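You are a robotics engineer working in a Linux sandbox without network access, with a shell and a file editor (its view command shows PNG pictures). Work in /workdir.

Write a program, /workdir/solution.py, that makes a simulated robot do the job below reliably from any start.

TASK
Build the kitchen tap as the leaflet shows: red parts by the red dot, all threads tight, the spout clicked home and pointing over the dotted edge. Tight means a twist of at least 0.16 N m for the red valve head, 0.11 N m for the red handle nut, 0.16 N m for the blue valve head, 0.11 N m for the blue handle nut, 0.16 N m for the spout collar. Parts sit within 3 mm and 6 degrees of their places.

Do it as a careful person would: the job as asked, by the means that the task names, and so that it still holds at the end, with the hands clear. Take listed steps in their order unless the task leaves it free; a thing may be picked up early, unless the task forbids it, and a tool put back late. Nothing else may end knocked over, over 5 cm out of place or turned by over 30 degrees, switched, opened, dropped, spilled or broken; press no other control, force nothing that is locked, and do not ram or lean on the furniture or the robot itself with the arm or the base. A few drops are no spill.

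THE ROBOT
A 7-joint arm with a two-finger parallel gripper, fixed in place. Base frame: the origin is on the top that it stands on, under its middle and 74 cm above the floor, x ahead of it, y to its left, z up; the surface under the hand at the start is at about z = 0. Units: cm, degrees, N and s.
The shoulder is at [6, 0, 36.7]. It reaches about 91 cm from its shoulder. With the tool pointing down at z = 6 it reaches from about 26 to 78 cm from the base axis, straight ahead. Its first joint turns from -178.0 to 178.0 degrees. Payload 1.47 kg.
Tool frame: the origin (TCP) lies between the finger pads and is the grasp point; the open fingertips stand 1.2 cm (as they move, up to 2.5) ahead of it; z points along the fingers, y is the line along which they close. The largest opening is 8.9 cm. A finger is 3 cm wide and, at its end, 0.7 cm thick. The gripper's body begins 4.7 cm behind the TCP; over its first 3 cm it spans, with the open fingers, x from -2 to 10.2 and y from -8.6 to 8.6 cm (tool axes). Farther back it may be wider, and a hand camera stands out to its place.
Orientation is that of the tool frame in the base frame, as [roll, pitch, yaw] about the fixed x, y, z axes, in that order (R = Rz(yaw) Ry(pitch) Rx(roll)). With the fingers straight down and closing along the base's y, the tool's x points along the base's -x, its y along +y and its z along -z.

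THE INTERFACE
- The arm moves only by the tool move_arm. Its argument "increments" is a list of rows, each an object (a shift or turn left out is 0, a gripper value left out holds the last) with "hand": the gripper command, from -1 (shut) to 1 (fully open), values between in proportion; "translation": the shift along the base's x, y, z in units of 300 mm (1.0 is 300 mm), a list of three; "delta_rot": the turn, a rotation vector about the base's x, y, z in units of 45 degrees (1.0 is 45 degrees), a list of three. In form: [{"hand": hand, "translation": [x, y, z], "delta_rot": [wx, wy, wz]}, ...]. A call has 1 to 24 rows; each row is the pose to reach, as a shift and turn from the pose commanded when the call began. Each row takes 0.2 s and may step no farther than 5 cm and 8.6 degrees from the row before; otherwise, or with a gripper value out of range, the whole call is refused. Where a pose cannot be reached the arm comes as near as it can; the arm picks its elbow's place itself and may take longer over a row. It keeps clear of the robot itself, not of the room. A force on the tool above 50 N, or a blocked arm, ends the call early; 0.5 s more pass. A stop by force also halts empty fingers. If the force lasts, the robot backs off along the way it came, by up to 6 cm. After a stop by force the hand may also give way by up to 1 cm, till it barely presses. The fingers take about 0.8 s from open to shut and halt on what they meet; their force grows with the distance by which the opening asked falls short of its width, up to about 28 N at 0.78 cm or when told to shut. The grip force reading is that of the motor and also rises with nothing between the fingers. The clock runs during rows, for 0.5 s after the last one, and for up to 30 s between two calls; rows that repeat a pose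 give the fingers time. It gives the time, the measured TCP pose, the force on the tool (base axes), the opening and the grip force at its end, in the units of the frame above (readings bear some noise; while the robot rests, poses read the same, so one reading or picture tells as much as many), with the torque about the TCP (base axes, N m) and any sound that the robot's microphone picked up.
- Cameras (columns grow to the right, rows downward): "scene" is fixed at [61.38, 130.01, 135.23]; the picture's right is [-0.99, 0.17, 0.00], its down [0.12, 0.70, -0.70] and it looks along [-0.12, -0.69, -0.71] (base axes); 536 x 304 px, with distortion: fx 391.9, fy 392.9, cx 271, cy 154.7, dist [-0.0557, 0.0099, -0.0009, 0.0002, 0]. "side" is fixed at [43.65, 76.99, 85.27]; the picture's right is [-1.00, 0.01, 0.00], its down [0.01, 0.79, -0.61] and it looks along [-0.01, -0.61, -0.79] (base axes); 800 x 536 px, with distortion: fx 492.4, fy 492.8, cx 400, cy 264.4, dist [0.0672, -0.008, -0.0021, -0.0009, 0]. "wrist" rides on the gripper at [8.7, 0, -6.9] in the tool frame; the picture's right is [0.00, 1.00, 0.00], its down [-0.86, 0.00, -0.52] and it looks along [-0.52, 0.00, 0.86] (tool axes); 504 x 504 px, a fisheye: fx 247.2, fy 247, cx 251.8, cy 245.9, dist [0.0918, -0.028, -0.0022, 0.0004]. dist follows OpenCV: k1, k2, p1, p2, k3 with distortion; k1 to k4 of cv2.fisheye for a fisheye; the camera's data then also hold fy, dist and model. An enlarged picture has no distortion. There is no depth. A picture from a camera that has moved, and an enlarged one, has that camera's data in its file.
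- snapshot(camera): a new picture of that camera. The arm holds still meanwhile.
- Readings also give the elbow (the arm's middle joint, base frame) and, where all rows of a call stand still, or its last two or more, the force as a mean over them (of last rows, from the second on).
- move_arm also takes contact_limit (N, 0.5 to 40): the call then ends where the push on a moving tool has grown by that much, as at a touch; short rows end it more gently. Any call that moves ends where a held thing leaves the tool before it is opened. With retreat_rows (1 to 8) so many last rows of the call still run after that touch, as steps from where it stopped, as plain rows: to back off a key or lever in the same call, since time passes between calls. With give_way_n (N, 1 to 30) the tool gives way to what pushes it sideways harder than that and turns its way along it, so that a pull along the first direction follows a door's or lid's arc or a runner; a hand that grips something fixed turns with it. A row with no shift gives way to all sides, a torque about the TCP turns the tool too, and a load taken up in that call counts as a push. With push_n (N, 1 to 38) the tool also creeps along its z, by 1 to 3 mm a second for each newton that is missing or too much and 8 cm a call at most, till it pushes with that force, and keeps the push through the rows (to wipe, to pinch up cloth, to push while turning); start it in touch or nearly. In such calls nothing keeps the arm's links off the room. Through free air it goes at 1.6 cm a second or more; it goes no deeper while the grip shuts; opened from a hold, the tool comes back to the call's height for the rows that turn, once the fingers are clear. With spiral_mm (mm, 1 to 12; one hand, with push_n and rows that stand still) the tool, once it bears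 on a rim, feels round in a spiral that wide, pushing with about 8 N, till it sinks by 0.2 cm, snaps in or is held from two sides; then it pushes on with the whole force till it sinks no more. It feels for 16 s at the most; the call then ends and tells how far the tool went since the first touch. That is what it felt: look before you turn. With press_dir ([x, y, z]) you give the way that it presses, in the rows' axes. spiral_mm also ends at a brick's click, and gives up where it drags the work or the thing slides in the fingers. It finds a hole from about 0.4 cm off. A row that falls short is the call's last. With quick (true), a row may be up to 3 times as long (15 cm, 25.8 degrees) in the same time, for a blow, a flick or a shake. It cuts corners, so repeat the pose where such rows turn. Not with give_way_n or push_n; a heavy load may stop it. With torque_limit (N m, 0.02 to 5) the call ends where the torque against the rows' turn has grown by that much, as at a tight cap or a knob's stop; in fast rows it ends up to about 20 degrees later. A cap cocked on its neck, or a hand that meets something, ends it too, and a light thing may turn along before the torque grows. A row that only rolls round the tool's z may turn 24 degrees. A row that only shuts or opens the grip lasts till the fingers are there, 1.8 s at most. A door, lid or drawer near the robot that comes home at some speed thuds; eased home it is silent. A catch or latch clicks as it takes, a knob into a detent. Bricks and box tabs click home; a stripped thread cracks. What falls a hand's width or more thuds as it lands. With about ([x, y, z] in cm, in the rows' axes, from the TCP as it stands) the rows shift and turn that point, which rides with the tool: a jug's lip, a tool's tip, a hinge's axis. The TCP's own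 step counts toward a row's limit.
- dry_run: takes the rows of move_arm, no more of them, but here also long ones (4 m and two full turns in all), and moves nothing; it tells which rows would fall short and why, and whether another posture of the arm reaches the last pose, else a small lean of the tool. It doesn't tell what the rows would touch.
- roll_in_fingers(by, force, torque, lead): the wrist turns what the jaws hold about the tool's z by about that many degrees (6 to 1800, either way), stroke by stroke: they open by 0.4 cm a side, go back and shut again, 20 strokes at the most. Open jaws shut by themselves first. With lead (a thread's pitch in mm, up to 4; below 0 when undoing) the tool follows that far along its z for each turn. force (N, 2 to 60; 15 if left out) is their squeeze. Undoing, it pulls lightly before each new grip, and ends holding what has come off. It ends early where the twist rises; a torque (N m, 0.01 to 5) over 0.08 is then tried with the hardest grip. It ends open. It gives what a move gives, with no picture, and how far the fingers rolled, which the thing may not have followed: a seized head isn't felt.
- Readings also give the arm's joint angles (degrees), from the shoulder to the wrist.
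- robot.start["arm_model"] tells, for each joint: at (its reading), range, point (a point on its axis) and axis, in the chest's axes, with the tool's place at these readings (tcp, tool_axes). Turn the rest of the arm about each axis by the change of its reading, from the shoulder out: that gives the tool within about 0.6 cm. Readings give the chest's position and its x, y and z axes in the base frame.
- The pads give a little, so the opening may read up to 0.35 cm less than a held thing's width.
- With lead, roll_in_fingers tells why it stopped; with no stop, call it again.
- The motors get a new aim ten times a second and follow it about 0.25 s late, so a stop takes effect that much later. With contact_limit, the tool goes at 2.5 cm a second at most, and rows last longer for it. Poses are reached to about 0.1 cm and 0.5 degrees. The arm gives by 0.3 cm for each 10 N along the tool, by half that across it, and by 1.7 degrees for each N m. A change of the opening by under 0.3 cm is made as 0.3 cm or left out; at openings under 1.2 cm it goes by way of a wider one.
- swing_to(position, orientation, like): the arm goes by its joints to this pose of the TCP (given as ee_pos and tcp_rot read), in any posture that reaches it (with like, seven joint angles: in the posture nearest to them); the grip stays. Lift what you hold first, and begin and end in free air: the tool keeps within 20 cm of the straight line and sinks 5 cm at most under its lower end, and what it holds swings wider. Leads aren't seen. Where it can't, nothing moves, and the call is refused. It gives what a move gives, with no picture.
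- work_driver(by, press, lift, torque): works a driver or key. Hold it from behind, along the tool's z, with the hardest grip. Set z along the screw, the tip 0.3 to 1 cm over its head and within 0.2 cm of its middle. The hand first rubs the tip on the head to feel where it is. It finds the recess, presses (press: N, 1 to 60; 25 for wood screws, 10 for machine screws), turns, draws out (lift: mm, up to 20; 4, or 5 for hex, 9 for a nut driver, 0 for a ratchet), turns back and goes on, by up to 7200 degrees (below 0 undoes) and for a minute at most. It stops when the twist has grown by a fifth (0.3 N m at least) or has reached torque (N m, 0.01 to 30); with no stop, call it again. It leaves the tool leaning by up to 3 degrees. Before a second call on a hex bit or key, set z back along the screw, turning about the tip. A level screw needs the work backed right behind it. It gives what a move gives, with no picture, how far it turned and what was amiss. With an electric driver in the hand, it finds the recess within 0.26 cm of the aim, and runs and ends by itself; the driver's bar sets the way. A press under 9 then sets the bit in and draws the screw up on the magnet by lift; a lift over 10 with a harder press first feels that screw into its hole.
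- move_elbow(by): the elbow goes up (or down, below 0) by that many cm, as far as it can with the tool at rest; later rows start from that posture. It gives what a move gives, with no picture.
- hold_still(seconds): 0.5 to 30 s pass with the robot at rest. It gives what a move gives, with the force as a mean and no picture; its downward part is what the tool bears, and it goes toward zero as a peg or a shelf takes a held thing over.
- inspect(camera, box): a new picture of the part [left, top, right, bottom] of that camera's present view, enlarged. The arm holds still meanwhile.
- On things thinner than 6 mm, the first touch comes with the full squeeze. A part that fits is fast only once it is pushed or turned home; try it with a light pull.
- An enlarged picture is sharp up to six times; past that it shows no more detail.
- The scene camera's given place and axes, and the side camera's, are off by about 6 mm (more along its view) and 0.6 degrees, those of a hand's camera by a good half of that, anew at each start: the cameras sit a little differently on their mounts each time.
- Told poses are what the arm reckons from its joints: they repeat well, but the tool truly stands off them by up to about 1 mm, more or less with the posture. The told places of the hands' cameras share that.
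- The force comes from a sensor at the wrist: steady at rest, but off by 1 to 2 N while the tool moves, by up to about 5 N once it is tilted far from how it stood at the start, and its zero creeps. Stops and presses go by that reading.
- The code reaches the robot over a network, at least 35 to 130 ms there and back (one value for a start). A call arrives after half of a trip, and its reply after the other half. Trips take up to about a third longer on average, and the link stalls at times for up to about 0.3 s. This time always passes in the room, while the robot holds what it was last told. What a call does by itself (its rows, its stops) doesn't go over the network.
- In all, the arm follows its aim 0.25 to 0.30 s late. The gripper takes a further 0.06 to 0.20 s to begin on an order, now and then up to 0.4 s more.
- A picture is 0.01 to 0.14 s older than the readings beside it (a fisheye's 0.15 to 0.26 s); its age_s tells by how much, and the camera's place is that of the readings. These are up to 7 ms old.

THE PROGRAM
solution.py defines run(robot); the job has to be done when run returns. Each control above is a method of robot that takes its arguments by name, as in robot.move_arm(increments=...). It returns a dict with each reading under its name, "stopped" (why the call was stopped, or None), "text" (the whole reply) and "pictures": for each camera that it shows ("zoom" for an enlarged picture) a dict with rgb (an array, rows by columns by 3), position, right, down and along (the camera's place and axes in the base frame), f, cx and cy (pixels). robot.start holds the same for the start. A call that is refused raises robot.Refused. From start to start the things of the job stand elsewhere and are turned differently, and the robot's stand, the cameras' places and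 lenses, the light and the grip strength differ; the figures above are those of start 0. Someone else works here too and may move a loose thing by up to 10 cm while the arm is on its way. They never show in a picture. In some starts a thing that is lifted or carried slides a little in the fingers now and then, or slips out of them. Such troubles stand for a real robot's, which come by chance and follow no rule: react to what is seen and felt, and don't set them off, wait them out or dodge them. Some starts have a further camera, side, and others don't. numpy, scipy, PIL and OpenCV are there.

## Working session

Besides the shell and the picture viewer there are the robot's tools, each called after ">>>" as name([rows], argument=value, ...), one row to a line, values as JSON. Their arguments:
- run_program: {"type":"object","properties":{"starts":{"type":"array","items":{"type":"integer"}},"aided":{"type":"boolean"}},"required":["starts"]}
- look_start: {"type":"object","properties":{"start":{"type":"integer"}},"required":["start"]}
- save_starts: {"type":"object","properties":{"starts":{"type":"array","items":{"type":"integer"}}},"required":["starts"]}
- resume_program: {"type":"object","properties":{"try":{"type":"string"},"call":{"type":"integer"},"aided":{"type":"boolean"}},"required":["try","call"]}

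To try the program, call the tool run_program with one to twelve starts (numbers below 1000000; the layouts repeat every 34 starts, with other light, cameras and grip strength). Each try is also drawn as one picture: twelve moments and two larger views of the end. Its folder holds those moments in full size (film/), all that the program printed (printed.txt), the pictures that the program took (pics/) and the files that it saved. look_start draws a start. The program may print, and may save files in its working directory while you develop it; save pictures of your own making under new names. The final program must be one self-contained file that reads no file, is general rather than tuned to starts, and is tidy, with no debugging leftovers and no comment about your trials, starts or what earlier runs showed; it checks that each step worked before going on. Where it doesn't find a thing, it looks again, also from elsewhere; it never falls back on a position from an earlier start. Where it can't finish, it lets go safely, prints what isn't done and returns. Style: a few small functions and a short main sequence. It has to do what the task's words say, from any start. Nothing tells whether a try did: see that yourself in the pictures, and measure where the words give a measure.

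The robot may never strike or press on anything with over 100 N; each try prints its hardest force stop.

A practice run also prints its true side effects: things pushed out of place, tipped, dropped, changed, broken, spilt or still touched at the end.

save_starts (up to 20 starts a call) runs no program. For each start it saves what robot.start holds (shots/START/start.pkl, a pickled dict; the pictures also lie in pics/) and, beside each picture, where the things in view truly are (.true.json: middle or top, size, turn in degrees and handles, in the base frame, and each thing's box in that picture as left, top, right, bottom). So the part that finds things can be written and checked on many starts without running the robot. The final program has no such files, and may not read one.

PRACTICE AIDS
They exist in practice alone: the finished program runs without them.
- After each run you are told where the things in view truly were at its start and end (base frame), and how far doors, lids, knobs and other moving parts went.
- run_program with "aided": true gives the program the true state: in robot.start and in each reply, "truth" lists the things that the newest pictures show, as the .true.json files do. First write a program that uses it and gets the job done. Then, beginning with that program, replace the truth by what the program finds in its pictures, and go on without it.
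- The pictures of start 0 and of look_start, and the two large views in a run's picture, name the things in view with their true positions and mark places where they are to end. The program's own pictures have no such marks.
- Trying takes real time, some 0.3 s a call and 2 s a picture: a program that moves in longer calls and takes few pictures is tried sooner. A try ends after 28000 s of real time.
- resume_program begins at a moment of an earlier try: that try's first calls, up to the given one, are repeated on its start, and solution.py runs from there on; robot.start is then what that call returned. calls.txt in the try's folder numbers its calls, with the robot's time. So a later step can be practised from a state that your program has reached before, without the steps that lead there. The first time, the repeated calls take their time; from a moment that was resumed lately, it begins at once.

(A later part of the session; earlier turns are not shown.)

```bash
cd /workdir && cat src/p7*
```

```text
# ---------------------------------------------------------------- choosing a hold

PLAY = 1.2  # by how much the fingers open wider than what they take


@dataclasses.dataclass
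class Plan:
    hold: np.ndarray  # the tool in the part's frame
    goal: np.ndarray  # where the part is taken to
    onto_tap: bool
    way: np.ndarray = None  # the hand's way to the part


def holds_of(bench, thing):
    """The ways to hold a part, as deep as its floor allows: poses of the tool in its frame, their leans and costs."""
    spins = np.arange(45, 360, 90) if thing.name == "handle" else np.arange(0, 360, 15)
    leans = [0, *np.outer([-1, 1], [7, 14, 18, *range(22, 140 if tilt_of(thing.pose) < 120 else 180, 8)]).ravel()]
    ways = itertools.product((1, 0.5), (-1.15, -0.9, -0.5, 0, 0.5), spins, leans)
    rows = np.array([(height, depth, share, offset * np.sign(lean), spin, lean, number)
                     for share, offset, spin, lean in ways if lean or not offset
                     for number, (height, depth) in enumerate(thing.kind.grips)])
    height, depth, share, offset, spin, lean, cost = rows.T
    holds = shift(np.outer(height + SHAPES[thing.name].foot, Z)) @ turn(Z, spin) @ turn(Y, lean) @ DOWN
    holds = holds @ shift(np.outer(offset, X) + np.outer(depth * share - fingertip(thing.kind.width), Z))
    pads = np.outer([-1, 1], thing.kind.width / 2 + np.array([0, 0.7 + PLAY / 2])).ravel()
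    tips = carry(thing.pose @ holds, grid(np.linspace(-1.5, 1.5, 25), pads, [fingertip(thing.kind.width)])).reshape(-1, 3)
    sunk = np.maximum(bench.floor_heights(tips) + 0.03 - tips[:, 2], 0).reshape(len(holds), -1).max(1)
    back = sunk / np.maximum(-axis_of(thing.pose @ holds)[:, 2], 0.1)
    share = share - back / depth
    cost = np.where(share > 0.25, cost + (1 - share) ** 2 * 8 + offset ** 2 / 3, np.inf)
    return holds @ shift(np.outer(-back, Z)), lean, cost


def holds_by_bow():
    """The upright spout is held nearly over its weight, with the camera looking down along its stem."""
    leans = np.arange(0, 43, 7)
    holds = shift(place_of(spout_bend(60))) @ turn(Z, 180) @ turn(Y, leans) @ DOWN
    return backed(holds, fingertip(KINDS["spout"].width) - 1.5), leans, ((leans - 35) / 12) ** 2


def crowding(obstacles, poses, opening):
    """How little room the hand has at each pose; infinite where it would touch something."""
    balls = hand_balls(opening)
    room = gaps(obstacles, poses, balls)
    wanted = np.where(balls[:, 3] > 0.1, 0.7, 0.05)
    return np.where(room.min(1) > 0, (np.maximum(1 - room / wanted, 0) ** 2).max(1) * 2, np.inf)


def grasps(bench, thing):
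    """The holds that are in reach and have room where the thing lies: hold, lean and cost."""
    holds, leans, costs = holds_by_bow() if thing.name == "spout" else holds_of(bench, thing)
    poses = thing.pose @ holds
    costs = costs + effort(poses) + (leans / 60) ** 2
    order = np.argsort(costs)[:min(np.isfinite(costs).sum(), 2500)]
    others, everything = ([obstacle for obstacle in obstacles if distances([obstacle], place_of(thing.pose)[None], 45) < 45]
                          for obstacles in (bench.obstacles(thing), bench.obstacles()))
    for obstacles, distance, play in ((others, 0, 0), (everything, 0, PLAY), (everything, 2, PLAY), (everything, 5, PLAY)):
        costs[order] += crowding(obstacles, backed(poses[order], distance), thing.kind.width + play) / 2
        order = order[np.isfinite(costs[order])]
    return [(holds[k], leans[k], costs[k]) for k in order[np.argsort(costs[order])]]


def seats(bench, name, side):
    """The poses in which a part may sit on the tap."""
    spins = {"spout": [0], "handle": range(0, 360, 90)}.get(name, range(0, 360, 15))
    return bench.seat(name, side) @ turn(Z, spins)


def free_spots(bench, thing):
    """Places to set a part down where the hand can come straight from above, their room and their costs.

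    Only the part that is due next may stand on the deck, and a place that was tried counts as worse.
    """
    kind, spots = thing.kind, [carry(board, grid(*[np.arange(-9, 10, 3)] * 2, [0])) for board in bench.boards]
    if thing.name == LEAFLET[len(bench.fitted)][0]:
        spots.append(carry(bench.tap, grid([-4.5, 4.5], [4.2], [DECK])))
    spots, (height, depth) = np.vstack(spots), kind.grips[0]
    room = distances(bench.rails + bench.fixtures + obstacles_of(t for t in bench.loose + bench.fitted if t is not thing),
                     spots + Z * 0.5, 9) - kind.bulk[0][0]
    hands = shift(spots + Z * (max(height - depth, 0.1) + fingertip(kind.width)))[:, None] @ turn(Z, np.arange(0, 360, 30)) @ DOWN
    hands = hands.reshape(-1, 4, 4)
    costs = 3 * effort(hands) + sum(crowding(bench.obstacles(thing), backed(hands, back), kind.width + PLAY) for back in (0, 5))
    costs = costs.reshape(len(spots), -1).min(1) + np.maximum(4 - room, 0)
    costs += (norm(spots - place_of(thing.pose)) + norm(spots - place_of(bench.tap))) / 30
    costs += sum(2 * (norm((spots - place)[:, :2]) < 2) for name, place in bench.put_down if name == thing.name)
    best = [k for k in np.argsort(costs) if room[k] > 1 and costs[k] < 14][:20]
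    return spots[best], room[best], costs[best]


def stands(bench, thing):
    """Poses in which to set a part down on a board or the deck, with their costs.

    It rights itself from a tilt. Failing that it is laid where the hand can lean over it next time.
    """
    spots, room, costs = free_spots(bench, thing)
    radius, foot = thing.kind.bulk[0][0], SHAPES[thing.name].foot
    number, bearing = grid(range(len(spots)), np.arange(0, 360, 15)).astype(int).T
    frames, toppling = shift(spots[number]) @ turn(Z, bearing), np.degrees(np.arctan(-radius / foot))
    lying = frames @ shift(Z * radius) @ turn(Y, -90)
    again = [lying @ turn(Y, 46) @ DOWN @ turn(Z, twist) @ shift(-Z * 1.5) for twist in (0, 180)]
    again = np.min([effort(pose) + crowding(bench.obstacles(thing), backed(pose, 1.5), 2 * radius + PLAY) for pose in again], 0)
    laying = 14 + again + np.where(room[number] + radius + foot > 1, 0, np.inf)
    ways = [(toppling * k / 4, 0, k * k) for k in range(4)] + [(90, 0, laying), (90, 0.6, laying + 3), (105, 0.3, laying + 3)]
    ways += [(0, 0.6, 2)] if toppling > 50 else []
    return (np.vstack([frames @ shift(Z * (rise_of(thing.name, tilt) + drop)) @ turn(Y, -tilt) for tilt, drop, _ in ways]),
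            np.hstack([costs[number] + cost for _, _, cost in ways]))


def best_goals(bench, thing, hold, poses, costs):
    """Of these goals for the part, the few best for this hold, with their costs."""
    costs, width = costs + effort(poses @ hold), thing.kind.width
    order = np.nonzero(np.isfinite(costs))[0]
    costs[order] += crowding(bench.floors, poses[order] @ hold, width) / 4
    order = np.argsort(costs)[:min(np.isfinite(costs).sum(), 100)]
    obstacles = bench.obstacles(thing)
    for distance, play in ((0, 0), (0, PLAY), (4, PLAY)):
        costs[order] += crowding(obstacles, backed(poses[order] @ hold, distance), width + play) / 2
        order = order[np.isfinite(costs[order])]
    return [(costs[k], poses[k]) for k in order[np.argsort(costs[order])][:3]]


def plans_onto_tap(bench, thing, options, side):
    """A part goes straight onto the tap only if it stands upright, and a threaded one only if it is held upright."""
    kind = thing.kind
    most_lean = 60 if thing.name == "spout" else 0 if kind.twist else 25
    lift = shift(Z * (kind.caught - kind.seat) * 0.5)
    goals = seats(bench, thing.name, side)
    for hold, lean, cost in [grasp for grasp in options if abs(grasp[1]) <= most_lean and tilt_of(thing.pose) < 6][:60]:
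        for further, goal in best_goals(bench, thing, hold, lift @ goals, np.zeros(len(goals))):
            yield cost + 2 * further + abs(lean) / 10, Plan(hold, inverse(lift) @ goal, True)


def plans_to_stand(bench, thing, options):
    goals, known = stands(bench, thing), {}
    for hold, _, cost in options:
        own = turn(Z, -heading(hold[:3, 0] / 1000 - axis_of(hold)))
        key = tuple((own @ hold).round(1).ravel())
        if key not in known and len(known) < 400 and sum(map(bool, known.values())) < 40:
            known[key] = best_goals(bench, thing, own @ hold, *goals)
        for further, goal in known.get(key, ()):
            yield cost + further, Plan(hold, goal @ own, False)


def lifted(thing, pose):
    """The tool's pose once the thing has come free of where it was."""
    return shift(axis_of(thing.pose) * 5 if thing.name == "spout" else Z) @ pose


def above(kind):
    """From how high over its seat a part is lowered."""
    return shift(Z * (kind.entry + 1.2 - kind.seat))


def rehearse(arm, bench, thing, plan):
    """Makes a dry run of the way to the part and the way on to its goal; tells how many of the two can be gone."""
    pick, put, there = thing.pose @ plan.hold, plan.goal @ plan.hold, []
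    if not arm.held:
        approach = line(backed(pick, 5), pick)
        ways = free_ways(arm.aim, backed(pick, 5), bench.obstacles(), arm.balls())
        plan.way = next((way for way in ways if arm.can_follow([*way, *approach])), None)
        if plan.way is None:
            return 0
        there = [*plan.way, *approach]
    start, end = lifted(thing, pick), (above(thing.kind) if plan.onto_tap else shift(Z * 1.5)) @ put
    balls = np.vstack([hand_balls(thing.kind.width), Thing(thing.name, inverse(plan.hold)).hull()])
    return 1 + any(arm.can_follow([*there, start, *way, put]) for way in free_ways(start, end, bench.obstacles(thing), balls))


def first_feasible(arm, bench, thing, plans):
    """The cheapest plan that a dry run bears out."""
    failed = []
    for _, plan in sorted(plans, key=lambda option: option[0]):
        stops = np.array([thing.pose @ plan.hold, plan.goal @ plan.hold])
        if len(failed) < 20 and all(norm(turn_between(stops[:len(other)], other)).max() > 10 for other in failed):
            legs = rehearse(arm, bench, thing, plan)
            if legs == 2:
                return plan
            failed.append(stops[:legs + 1])
    return None


def plan_for(arm, bench, thing, side=None):
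    """How to take a part onto the tap, or else to where it can be taken anew; None if there is no room for that."""
    arm.set_opening(thing.kind.width + PLAY)
    options = grasps(bench, thing)
    for attempt in range(2 if options else 0):
        if attempt:
            arm.rise(*polar(thing.pose)[:2], 0, bench.obstacles())
        plan = first_feasible(arm, bench, thing, plans_onto_tap(bench, thing, options, side)) if side in SIDES else None
        if plan is None and thing.name != "spout":
            plan = first_feasible(arm, bench, thing, plans_to_stand(bench, thing, options))
        if plan:
            return plan
    return None
```

```bash
cd /workdir && cat src/p8*; cat dev.py
```

```text
# ---------------------------------------------------------------- handling a part

PECKS = np.vstack([np.zeros(3), *(turn(Z, np.arange(count) * 720 / count)[:, :3, 0] * radius
                                  for radius, count in ((0.11, 5), (0.19, 9), (0.28, 13)))])


def foot_of(thing):
    return place_of(thing.pose) + axis_of(thing.pose) * SHAPES[thing.name].foot


def held_foot(arm):
    return carry(arm.pose, foot_of(arm.held)[None])[0]


def take(arm, bench, thing, views, plan):
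    """Has a last look at the thing, and grips it."""
    shape = SHAPES[thing.name]
    arm.travel(backed(thing.pose @ plan.hold, 5), bench.obstacles(), plan.way)
    last = arm.look(place_of(thing.pose), 4)
    before = thing.pose  #D
    fits = [fit(shape, thing.pose, some, (0.2, 0.15, 0.08, 0.05), (0.3, 0.3, 0.02, 0.2, 0.2, 2))[0]
            for some in ([*views, last, last], [last])]
    together, alone = (agreement(last, shape, pose) for pose in fits)
    thing.pose = fits[int(alone > 1.15 * together + 0.04 and thing.name != "spout")]
    say('  last look', place_of(thing.pose), 'moved', place_of(thing.pose - before), together, alone, 'hold', place_of(plan.hold), 'tool', polar(thing.pose @ plan.hold), plan.onto_tap)  #D
    keep([last], thing, 'last')  #D
    if thing.name != "spout" and max(together, alone) < 0.12:
        raise Trouble(f"the {thing.name} is no longer where it was")
    grip(arm, thing, plan)
    bench.loose.remove(thing)
    arm.go(lifted(thing, arm.aim), 0.5)


def grip(arm, thing, plan):
    """Feels its way in and shuts. For a thin gasket the fingers go on till they touch what it lies on."""
    kind, goal = thing.kind, thing.pose @ plan.hold
    deepest = backed(goal, -0.2 * (thing.name == "gasket"))
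    if arm.feel_to(deepest):
        arm.trim(deepest)
    elif place_of(inverse(arm.pose) @ goal)[2] > 0.35:
        raise Trouble(f"the fingers met something on their way to the {thing.name}")
    else:
        say('  touched short by', place_of(inverse(arm.pose) @ goal), arm.force)  #D
        arm.go(shift(Z * 0.05) @ arm.aim)
    in_tool = inverse(arm.pose) @ thing.pose
    arm.set_opening(kind.pinch)
    say('  gripped', arm.opening, arm.reply['grasp_force'], 'off', place_of(in_tool - inverse(plan.hold)), 'F', arm.force)  #D
    if not (arm.is_holding() and 0.7 * kind.width - 0.2 < arm.opening < kind.width + 0.4):
        raise Trouble(f"the fingers did not close on the {thing.name}")
    arm.held = Thing(thing.name, shift(-Y * in_tool[1, 3]) @ in_tool)


def look_at_held(arm):
    """Measures how the part sits between the fingers, where it may have slid or swung."""
    held, shape = arm.held, SHAPES[arm.held.name]
    if not arm.is_holding():
        raise Trouble(f"the {held.name} has slipped out")
    view = arm.look(held_foot(arm), 6) if held.name == "spout" else arm.look(place_of(arm.pose @ held.pose), 4)
    view.pose = inverse(arm.pose) @ view.pose
    if held.name == "spout":
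        pose, score = spout_in_hand(view, held.pose)
        say('  spout in hand', foot_of(Thing('spout', pose)) - foot_of(held), score)  #D
        held.pose = pose if score > 0.26 else held.pose
        keep([view], held, 'held')  #D
        if score <= 0.26:
            raise Trouble("the spout's foot is not to be seen")
        return
    pose, score = fit(shape, held.pose, [view], (0.12, 0.08, 0.05), (0.03, 0.02, 0.1, 0.3, 1, 0.3))
    swings = np.array([turned(held.pose, Y * angle) for angle in range(-30, 31, 3)])
    slides = grid(np.arange(-0.6, 0.61, 0.1), [0], np.arange(-1, 1.51, 0.1))
    slid, slid_score = max((fit(shape, guess, [view], (0.12, 0.08, 0.05), (0.5, 0.02, 0.5, 0.5, 5, 0.5))
                            for guess, _ in search(shape, swings, slides, [view])), key=lambda result: result[1])
    say('  in hand', *[(place_of(p - held.pose), turn_between(held.pose, p).round(), round(s, 2)) for p, s in ((pose, score), (slid, slid_score))], 'SLID' * int(slid_score > 1.15 * score + 0.04))  #D
    held.pose, held.score = (slid, slid_score) if slid_score > 1.15 * score + 0.04 else (pose, score)
    keep([view], held, 'held')  #D


def bring(arm, bench, pose):
    """Carries the held part to this pose."""
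    arm.travel(pose @ inverse(arm.held.pose), bench.obstacles())
    look_at_held(arm)
    arm.go(pose @ inverse(arm.held.pose), 1)
    arm.trim(pose @ inverse(arm.held.pose))


def let_go(arm, width):
    arm.set_opening(width + PLAY)
    arm.held = None
    arm.go(backed(arm.aim, 6.5), 1.5)


def set_down(arm, bench, plan):
    name, kind = arm.held.name, arm.held.kind
    bring(arm, bench, shift(Z * 1.5) @ plan.goal)
    arm.feel_to(shift(-Z * 2.5) @ arm.aim)
    pose = arm.pose @ arm.held.pose
    say('  set down', place_of(pose - plan.goal), 'at', local(bench.tap, place_of(pose)), tilt_of(pose))  #D
    let_go(arm, kind.width)
    bench.loose.append(Thing(name, pose if tilt_of(pose) > 60 else aligned(pose, Z)))
    bench.put_down.append((name, place_of(pose)))


def put_aside(arm, bench):
    """Sets down what the hand holds, wherever there is room; the spout goes back into its block."""
    if arm.held.name == "spout":
        insert(arm, bench, bench.holder, SPOUT_IN_BLOCK)
        let_go(arm, SPOUT_IN_BLOCK.width)
        return bench.loose.append(Thing("spout", bench.holder))
    thing = Thing(arm.held.name, arm.pose @ arm.held.pose)
    options = [(inverse(arm.held.pose), 0, 0)]
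    plan = first_feasible(arm, bench, thing, plans_to_stand(bench, thing, options))
    if plan is None:
        raise Lost(f"there is no room to set the {thing.name} down")
    set_down(arm, bench, plan)


# ---------------------------------------------------------------- fitting a part to the tap

def lower(arm, point, target, force=8):
    """Takes a point of the tool down to the target in short steps, giving way to the side where it is pushed.

    Gives the height at which the point arrives, or at which it presses with the force.
    """
    rest = arm.force
    for _ in range(80):
        push, error = arm.force - rest, target - carry(arm.pose, point[None])[0]
        say('     ', error, push) if norm(push) > 2 else 0  #D
        if push[2] > 0.75 * force or error[2] > -0.03 or (arm.held and not arm.is_holding()):
            break
        aside = np.clip(error, -0.1, 0.1) * 0.7 if norm(push[:2]) < 1.2 else push * 0.015
        arm.follow([shift(aside * FLAT + Z * max(error[2], -0.03 * min(force - push[2], 8))) @ arm.aim])
    return target[2] - error[2]


def sighted(arm, bench, goal):
    """The goal, shifted to where the camera sees the bare socket from the pose that the arm is in."""
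    view = arm.look(place_of(goal), 4)
    tap, score = fit(SHAPES["sockets"], bench.tap, [view], (0.15, 0.1, 0.06, 0.04), (0.2, 0.2, *[0.001] * 4))
    say('  socket seen', place_of(tap - bench.tap), score)  #D
    keep([view], Thing('sockets', tap, score), 'socket')  #D
    return shift(place_of(tap - bench.tap)) @ goal if score > 0.3 else goal


def insert(arm, bench, goal, kind):
    """Lowers the held part onto its socket, feeling round for the way where it is stopped. Gives its height.

    A gasket has too little play to be fitted once it has slid. It may swing where it is stopped, and so may
    the spout, for which that touch also tells how far it has slid along its stem.
    """
    name, gripped = arm.held.name, arm.held.pose
    bring(arm, bench, above(kind) @ goal)
    if name == "gasket":
        if norm(place_of(arm.held.pose - gripped)) > 0.25:
            raise Trouble("the gasket has slid in the fingers")
        goal = sighted(arm, bench, goal)
    seat = foot_of(Thing(name, goal))
    for peck in PECKS[:10] if name == "gasket" else PECKS:
        arm.go(shift((seat + peck - held_foot(arm)) * FLAT) @ arm.aim)
        height = lower(arm, foot_of(arm.held), seat + peck - Z * 0.05)
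        say('  peck', peck[:2], 'height', height, 'off', (held_foot(arm) - seat)[:2], 'F', arm.force)  #D
        if height < kind.caught or not arm.is_holding():
            return height
        arm.go(shift(Z * 0.6) @ arm.aim)
        if name == "spout" and height > kind.entry + 0.15:
            arm.held.pose = arm.held.pose @ shift(Z * (kind.entry - height))
        if name in ("gasket", "spout") and height > kind.entry - 0.7:
            bring(arm, bench, above(kind) @ goal)
    arm.go(shift(Z * (kind.entry + 1.2 - held_foot(arm)[2])) @ arm.aim, 0.5)
    raise Trouble(f"the {name} does not go on")


def over_socket(arm, socket, height):
    """The tool pointing down over the socket, turned as it is now."""
    pose = aligned(arm.aim, -Z)
    pose[:3, 3] = place_of(socket) + Z * height
    return pose


def feel_height(arm, socket, name, at_most):
    """The height of the part on the socket, by a touch on its top; a part that sits high is pressed down."""
    kind = KINDS[name]
    opening, top = kind.probe
    reach = top + fingertip(opening)
    start = over_socket(arm, socket, at_most + reach + 0.8)
    arm.go(shift(Z * max(0, start[2, 3] - arm.aim[2, 3])) @ arm.aim)
    arm.go(over_socket(arm, socket, max(start[2, 3], arm.aim[2, 3])))
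    arm.set_opening(opening)
    arm.go(start)
    arm.trim(start)
    arm.feel_to(over_socket(arm, socket, kind.seat + reach - 0.8))
    height = arm.pose[2, 3] - reach
    say('  felt', name, height, 'off', (place_of(arm.pose) - place_of(socket))[:2], 'open', arm.opening)  #D
    if height > kind.seat + 0.15 and not kind.twist:
        height = lower(arm, np.zeros(3), place_of(socket) + Z * (kind.seat + reach - 0.1), 12) - reach
        say('  pressed', height)  #D
    arm.go(shift(Z * (at_most + 1.5 - height)) @ arm.aim)
    return height


def screw_down(arm, socket, name):
    """Turns a part that rests on its thread till it is tight; tells whether it became so."""
    kind = KINDS[name]
    arm.set_opening(kind.width + 0.8)
    arm.held = None
    centred = over_socket(arm, socket, arm.pose[2, 3])
    arm.go(centred)
    arm.trim(centred)
    for _ in range(3):
        arm.note(arm.robot.roll_in_fingers(by=1080, torque=kind.twist, lead=kind.lead))
        arm.aim, arm.asked = arm.pose, arm.opening
        say('  rolled', arm.pose[2, 3] - centred[2, 3], arm.opening, arm.force, arm.reply['joint angles'][2::4], extra(arm.reply))  #D
        if arm.reply["stopped"]:
            break
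    tight = "rose to the torque" in (arm.reply["stopped"] or "")
    let_go(arm, kind.width)
    arm.unwind()
    return tight


def push_spout_home(arm):
    """Pushes the spout till it clicks; tells whether it then withstands a light pull."""
    for _ in range(30):
        arm.follow([shift(-Z * 0.2) @ arm.aim])
        say('  push', held_foot(arm), arm.force, extra(arm.reply)) if arm.force[2] > 12 else 0  #D
        if "heard" in arm.reply["text"] or arm.force[2] > 36:
            break
    pressed = arm.pose[2, 3]
    while arm.force[2] > -5 and arm.pose[2, 3] < pressed + 0.4 and arm.aim[2, 3] < pressed + 1:
        arm.follow([shift(Z * 0.15 + arm.force * FLAT * 0.01) @ arm.aim])
    say('  pulled', arm.pose[2, 3] - pressed, arm.force)  #D
    return arm.pose[2, 3] < pressed + 0.4


def fit_spout(arm, bench, plan):
    for _ in range(3):
        insert(arm, bench, plan.goal, KINDS["spout"])
        if not arm.is_holding():
            break
        if push_spout_home(arm):
            return let_go(arm, KINDS["spout"].width)
        print("The spout is not home yet")
        arm.go(shift(Z * (KINDS["spout"].entry + 1.2 - held_foot(arm)[2])) @ arm.aim, 0.5)
    raise Trouble("the spout does not go home")


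def put_on(arm, bench, plan, socket):
    """Puts the held part on its socket and lets go. Gives how high it may sit, and whether all went as it should."""
    name, kind = arm.held.name, arm.held.kind
    try:
        height = insert(arm, bench, plan.goal, kind)
    except Trouble:
        if arm.is_holding() or norm(place_of(arm.pose - socket)[:2]) > 4:
            raise
        print(f"The {name} has slipped out over its socket")
        height = kind.entry
    guided = arm.is_holding()
    if kind.twist and guided:
        return height, screw_down(arm, socket, name)
    let_go(arm, kind.width)
    return height, guided


def check_fallen(arm, bench, name, seat):
    """Makes sure by a close look that a part which fell onto its socket lies as it should."""
    thing = Thing(name, seat)
    bench.loose.append(thing)
    examine(arm, bench, thing)
    if thing not in bench.named(name):
        survey(arm, bench)
        raise Trouble(f"the {name} has come off the tap")
    if tilt_of(thing.pose) > 8 or norm(place_of(thing.pose - seat)) > 0.35:
        raise Trouble(f"the {name} sits askew")
    bench.loose.remove(thing)


def fit_held(arm, bench, plan, side):
    """Fits the held part to its socket, and takes it anew as long as it is felt to sit too high."""
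    name, kind, socket = arm.held.name, arm.held.kind, bench.socket(side)
    for _ in range(3):
        height, well = put_on(arm, bench, plan, socket)
        height = feel_height(arm, socket, name, height)
        level = kind.seat - 0.25 < height < kind.seat + 0.3
        if level and well:
            return
        bench.strays.add(name)
        if height <= kind.seat - 0.25:
            survey(arm, bench)
            raise Trouble(f"the {name} has come off the tap")
        if name == "gasket" or (level and not kind.twist):
            return check_fallen(arm, bench, name, plan.goal)
        print(f"The {name} is not home yet")
        thing = Thing(name, shift(Z * (height - kind.seat)) @ plan.goal)
        bench.loose.append(thing)
        arm.set_opening(kind.width + PLAY)
        arm.go(backed(thing.pose @ plan.hold, 6.5))
        grip(arm, thing, plan)
        bench.loose.remove(thing)
        arm.go(shift(Z * max(kind.entry + 1.2 - height, 0)) @ arm.aim, 0.5, contact_limit=10)
    raise Trouble(f"the {name} does not go home")


def free_hand(arm, bench):
    """Empties the hand and takes it clear, after a step that failed."""
    if arm.held and arm.is_holding():
        return put_aside(arm, bench)
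    slipped, arm.held = arm.held, None
    arm.set_opening(min(arm.opening + PLAY, WIDEST))
    if arm.pose[2, 3] < 20:
        arm.go(backed(arm.aim, 5), 1.5)
    if slipped:
        print(f"The {slipped.name} has slipped out")
        bench.strays.add(slipped.name)
        survey(arm, bench)


def make_room(arm, bench, thing):
    """Has a close look at the nearest other part, and moves it away if that did not help before."""
    apart = {other: norm(place_of(other.pose - thing.pose)) for other in bench.loose if other.name != "spout"}
    near = [other for other in apart if other is not thing and apart[other] < 9]
    if not near:
        raise Trouble(f"the hand does not get at the {thing.name}")
    other = min(near, key=lambda other: apart[other] + other.failures)
    views = examine(arm, bench, other)
    plan = plan_for(arm, bench, other) if other in bench.loose and thing.failures > 1 else None
    if plan:
        take(arm, bench, other, views, plan)
        set_down(arm, bench, plan)


def fit_part(arm, bench, name, side):
    """Finds a part, stands it up if need be, and fits it."""
    troubled = False
    for _ in range(16):
        try:
            if troubled:
                free_hand(arm, bench)
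            troubled = False
            thing, views = find(arm, bench, name)
            plan = plan_for(arm, bench, thing, side)
            if plan is None:
                say('TROUBLE', 'no room')  #D
                make_room(arm, bench, thing)
                continue
            import dev  #D
            if plan.onto_tap and dev.dry(len(bench.fitted)): return bench.fitted.append(Thing(name, shift(-Z * 50)))  #D
            take(arm, bench, thing, views, plan)
            if not plan.onto_tap:
                set_down(arm, bench, plan)
                continue
            if name == "spout":
                fit_spout(arm, bench, plan)
            else:
                fit_held(arm, bench, plan, side)
            return bench.fitted.append(Thing(name, bench.seat(name, side)))
        except Lost:
            raise
        except (Trouble, arm.robot.Refused) as trouble:
            print("Trying again:", trouble)
            say('TROUBLE', trouble, arm.reply['joint angles'])  #D
            troubled = True
    raise Lost(f"the {name} could not be fitted")


def aim_spout(arm, bench):
    """Looks where the fitted spout points, and swivels it by its bow till that is over the dotted edge."""
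    spout, seat = bench.fitted[-1], bench.seat("spout", MIDDLE)
    for _ in range(4):
        views = close_views(arm, bench, spout)
        seen = spout_at(place_of(seat), 0.3, views)
        error = wrap(heading(seen.pose[:3, 0]) - heading(seat[:3, 0]))
        say('  spout points', error, place_of(seen.pose - seat), tilt_of(seen.pose), seen.score)  #D
        keep(views, seen)  #D
        if seen.score < 0.2:
            continue
        if abs(error) < 2.5:
            return
        spout.pose = seat @ turn(Z, error)
        holds = shift([5, 0, 6.7]) @ turn(Z, [0, 180]) @ DOWN
        hold = holds[effort(seat @ holds).argmin()]
        arm.set_opening(spout.kind.width + 2)
        arm.travel(backed(spout.pose @ hold, 5), bench.obstacles())
        if arm.feel_to(spout.pose @ hold):
            arm.set_opening(spout.kind.width + 0.1)
            arm.follow(seat @ turn(Z, np.linspace(error, 0, int(abs(error) / 2) + 2)) @ hold, contact_limit=15)
        let_go(arm, spout.kind.width)
    raise Lost("the spout is not seen to point over the dotted edge")


# ---------------------------------------------------------------- the job

def withdraw(arm, bench):
    """Leaves the hand empty and high above the table."""
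    try:
        if arm.held and arm.is_holding():
            put_aside(arm, bench)
    except (Trouble, arm.robot.Refused):
        arm.feel_to(shift(-Z * arm.pose[2, 3]) @ arm.aim)
    try:
        if arm.pose[2, 3] < 22:
            let_go(arm, arm.opening)
        arm.rise(HANDY, polar(arm.aim)[1], 0, bench.obstacles() if bench else STAND)
    except (Trouble, arm.robot.Refused) as trouble:
        print("The hand is not quite clear:", trouble)


def run(robot):
    import dev; dev.add_picture(robot)  #D
    arm, bench = Arm(robot), None
    bench = dev.resume(arm, globals())  #D
    try:
        if bench: return dev.go_on(arm, bench, globals())  #D
        bench = Bench(find_tap(arm))
        survey(arm, bench)
        return dev.go_on(arm, bench, globals())  #D
        for name, side in LEAFLET:
            fit_part(arm, bench, name, side)
        aim_spout(arm, bench)
        print("The tap is built.")
    except (Trouble, robot.Refused) as trouble:
        left = [f"{name} {SIDES[side]}" for name, side in LEAFLET[len(bench.fitted) if bench else 0:]]
        print(f"Cannot finish: {trouble}. Not done: {', '.join(left) or 'pointing the spout'}.")
    withdraw(arm, bench)
"resuming a development run from a saved state"
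import os,glob,pickle,re,numpy as np
def add_picture(robot):
    if robot.start['clock']>0.5:
        pics=robot.snapshot(camera='wrist')['pictures']; r=dict(robot.start); r['pictures']=pics; robot.start=r
def resume(arm,G):
    clock=arm.robot.start['clock']
    if clock<0.5: return None
    start=re.search(r'start(\d+)',os.getcwd()).group(1)
    files=sorted(glob.glob(f'/workdir/runs/*_start{start}/st/{clock:07.1f}.pkl'))
    d=pickle.load(open(files[-1],'rb'))
    arm.mount,arm.aim,arm.asked=d['mount'],d['aim'],d['asked']
    b=G['Bench'](d['bench']['tap']); b.__dict__.update(d['bench'])
    for k in('loose','fitted','doubtful'): setattr(b,k,[G['Thing'](**t) for t in d['bench'].get(k,[])])
    return b
def skip(k):
    import json
    start=re.search(r'start(\d+)',os.getcwd()).group(1)
    return k in json.load(open('/workdir/skip.json')).get(start,[])
def dry(k):
    import json
    start=re.search(r'start(\d+)',os.getcwd()).group(1)
    return k in json.load(open('/workdir/skip.json')).get('dry'+start,[])
def drops(arm,bench,G):
    "practice of the recovery: lets go of chosen parts on the way"
    import json
    from dbg import say
    start=re.search(r'start(\d+)',os.getcwd()).group(1)
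    todo=json.load(open('/workdir/skip.json')).get('drop'+start,[]); rng=np.random.default_rng(int(start)); follow=arm.follow
    def f(poses,**k):
        todo_k=[t for t in todo if t[0]==len(bench.fitted)]
        if arm.held and todo_k and len(poses)>7 and not k and np.linalg.norm(poses[-1][:2,3]-arm.aim[:2,3])>5:
            todo.remove(todo_k[0]); d=np.linalg.norm(poses[:,:2,3]-poses[-1][:2,3],axis=1); n=int(np.argmin(abs(d-todo_k[0][1])))
            follow(poses[:n+1]); todo_k[0][1]<2.5 and follow([G['shift'](G['turn'](G['Z'],rng.uniform(0,360))[:3,0]*todo_k[0][1])@arm.aim]*3); a=arm.asked; say('DROP',arm.held.name,G['local'](bench.tap,(arm.pose@arm.held.pose)[:3,3]))
            arm.asked=arm.held.kind.width+1; follow([arm.aim]); arm.asked=a; follow([arm.aim]*4); arm.settle()
            return False
        return follow(poses,**k)
    arm.follow=f
def go_on(arm,bench,G):
    from dbg import state
    drops(arm,bench,G)
    try:
        for name, side in G['LEAFLET'][len(bench.fitted):]:
            state(arm, bench, f'{name} {side}')
            if skip(len(bench.fitted)): bench.fitted.append(G['Thing'](name, G['shift'](-G['Z'] * 50))); continue
            G['fit_part'](arm, bench, name, side)
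        state(arm, bench, 'aim')
        if bench.fitted[-1].pose[2,3]>0: G['aim_spout'](arm,bench)
        state(arm, bench, 'end')
    except RuntimeError as e: return print(e)
    print('BUILT'); G['withdraw'](arm,bench)
```

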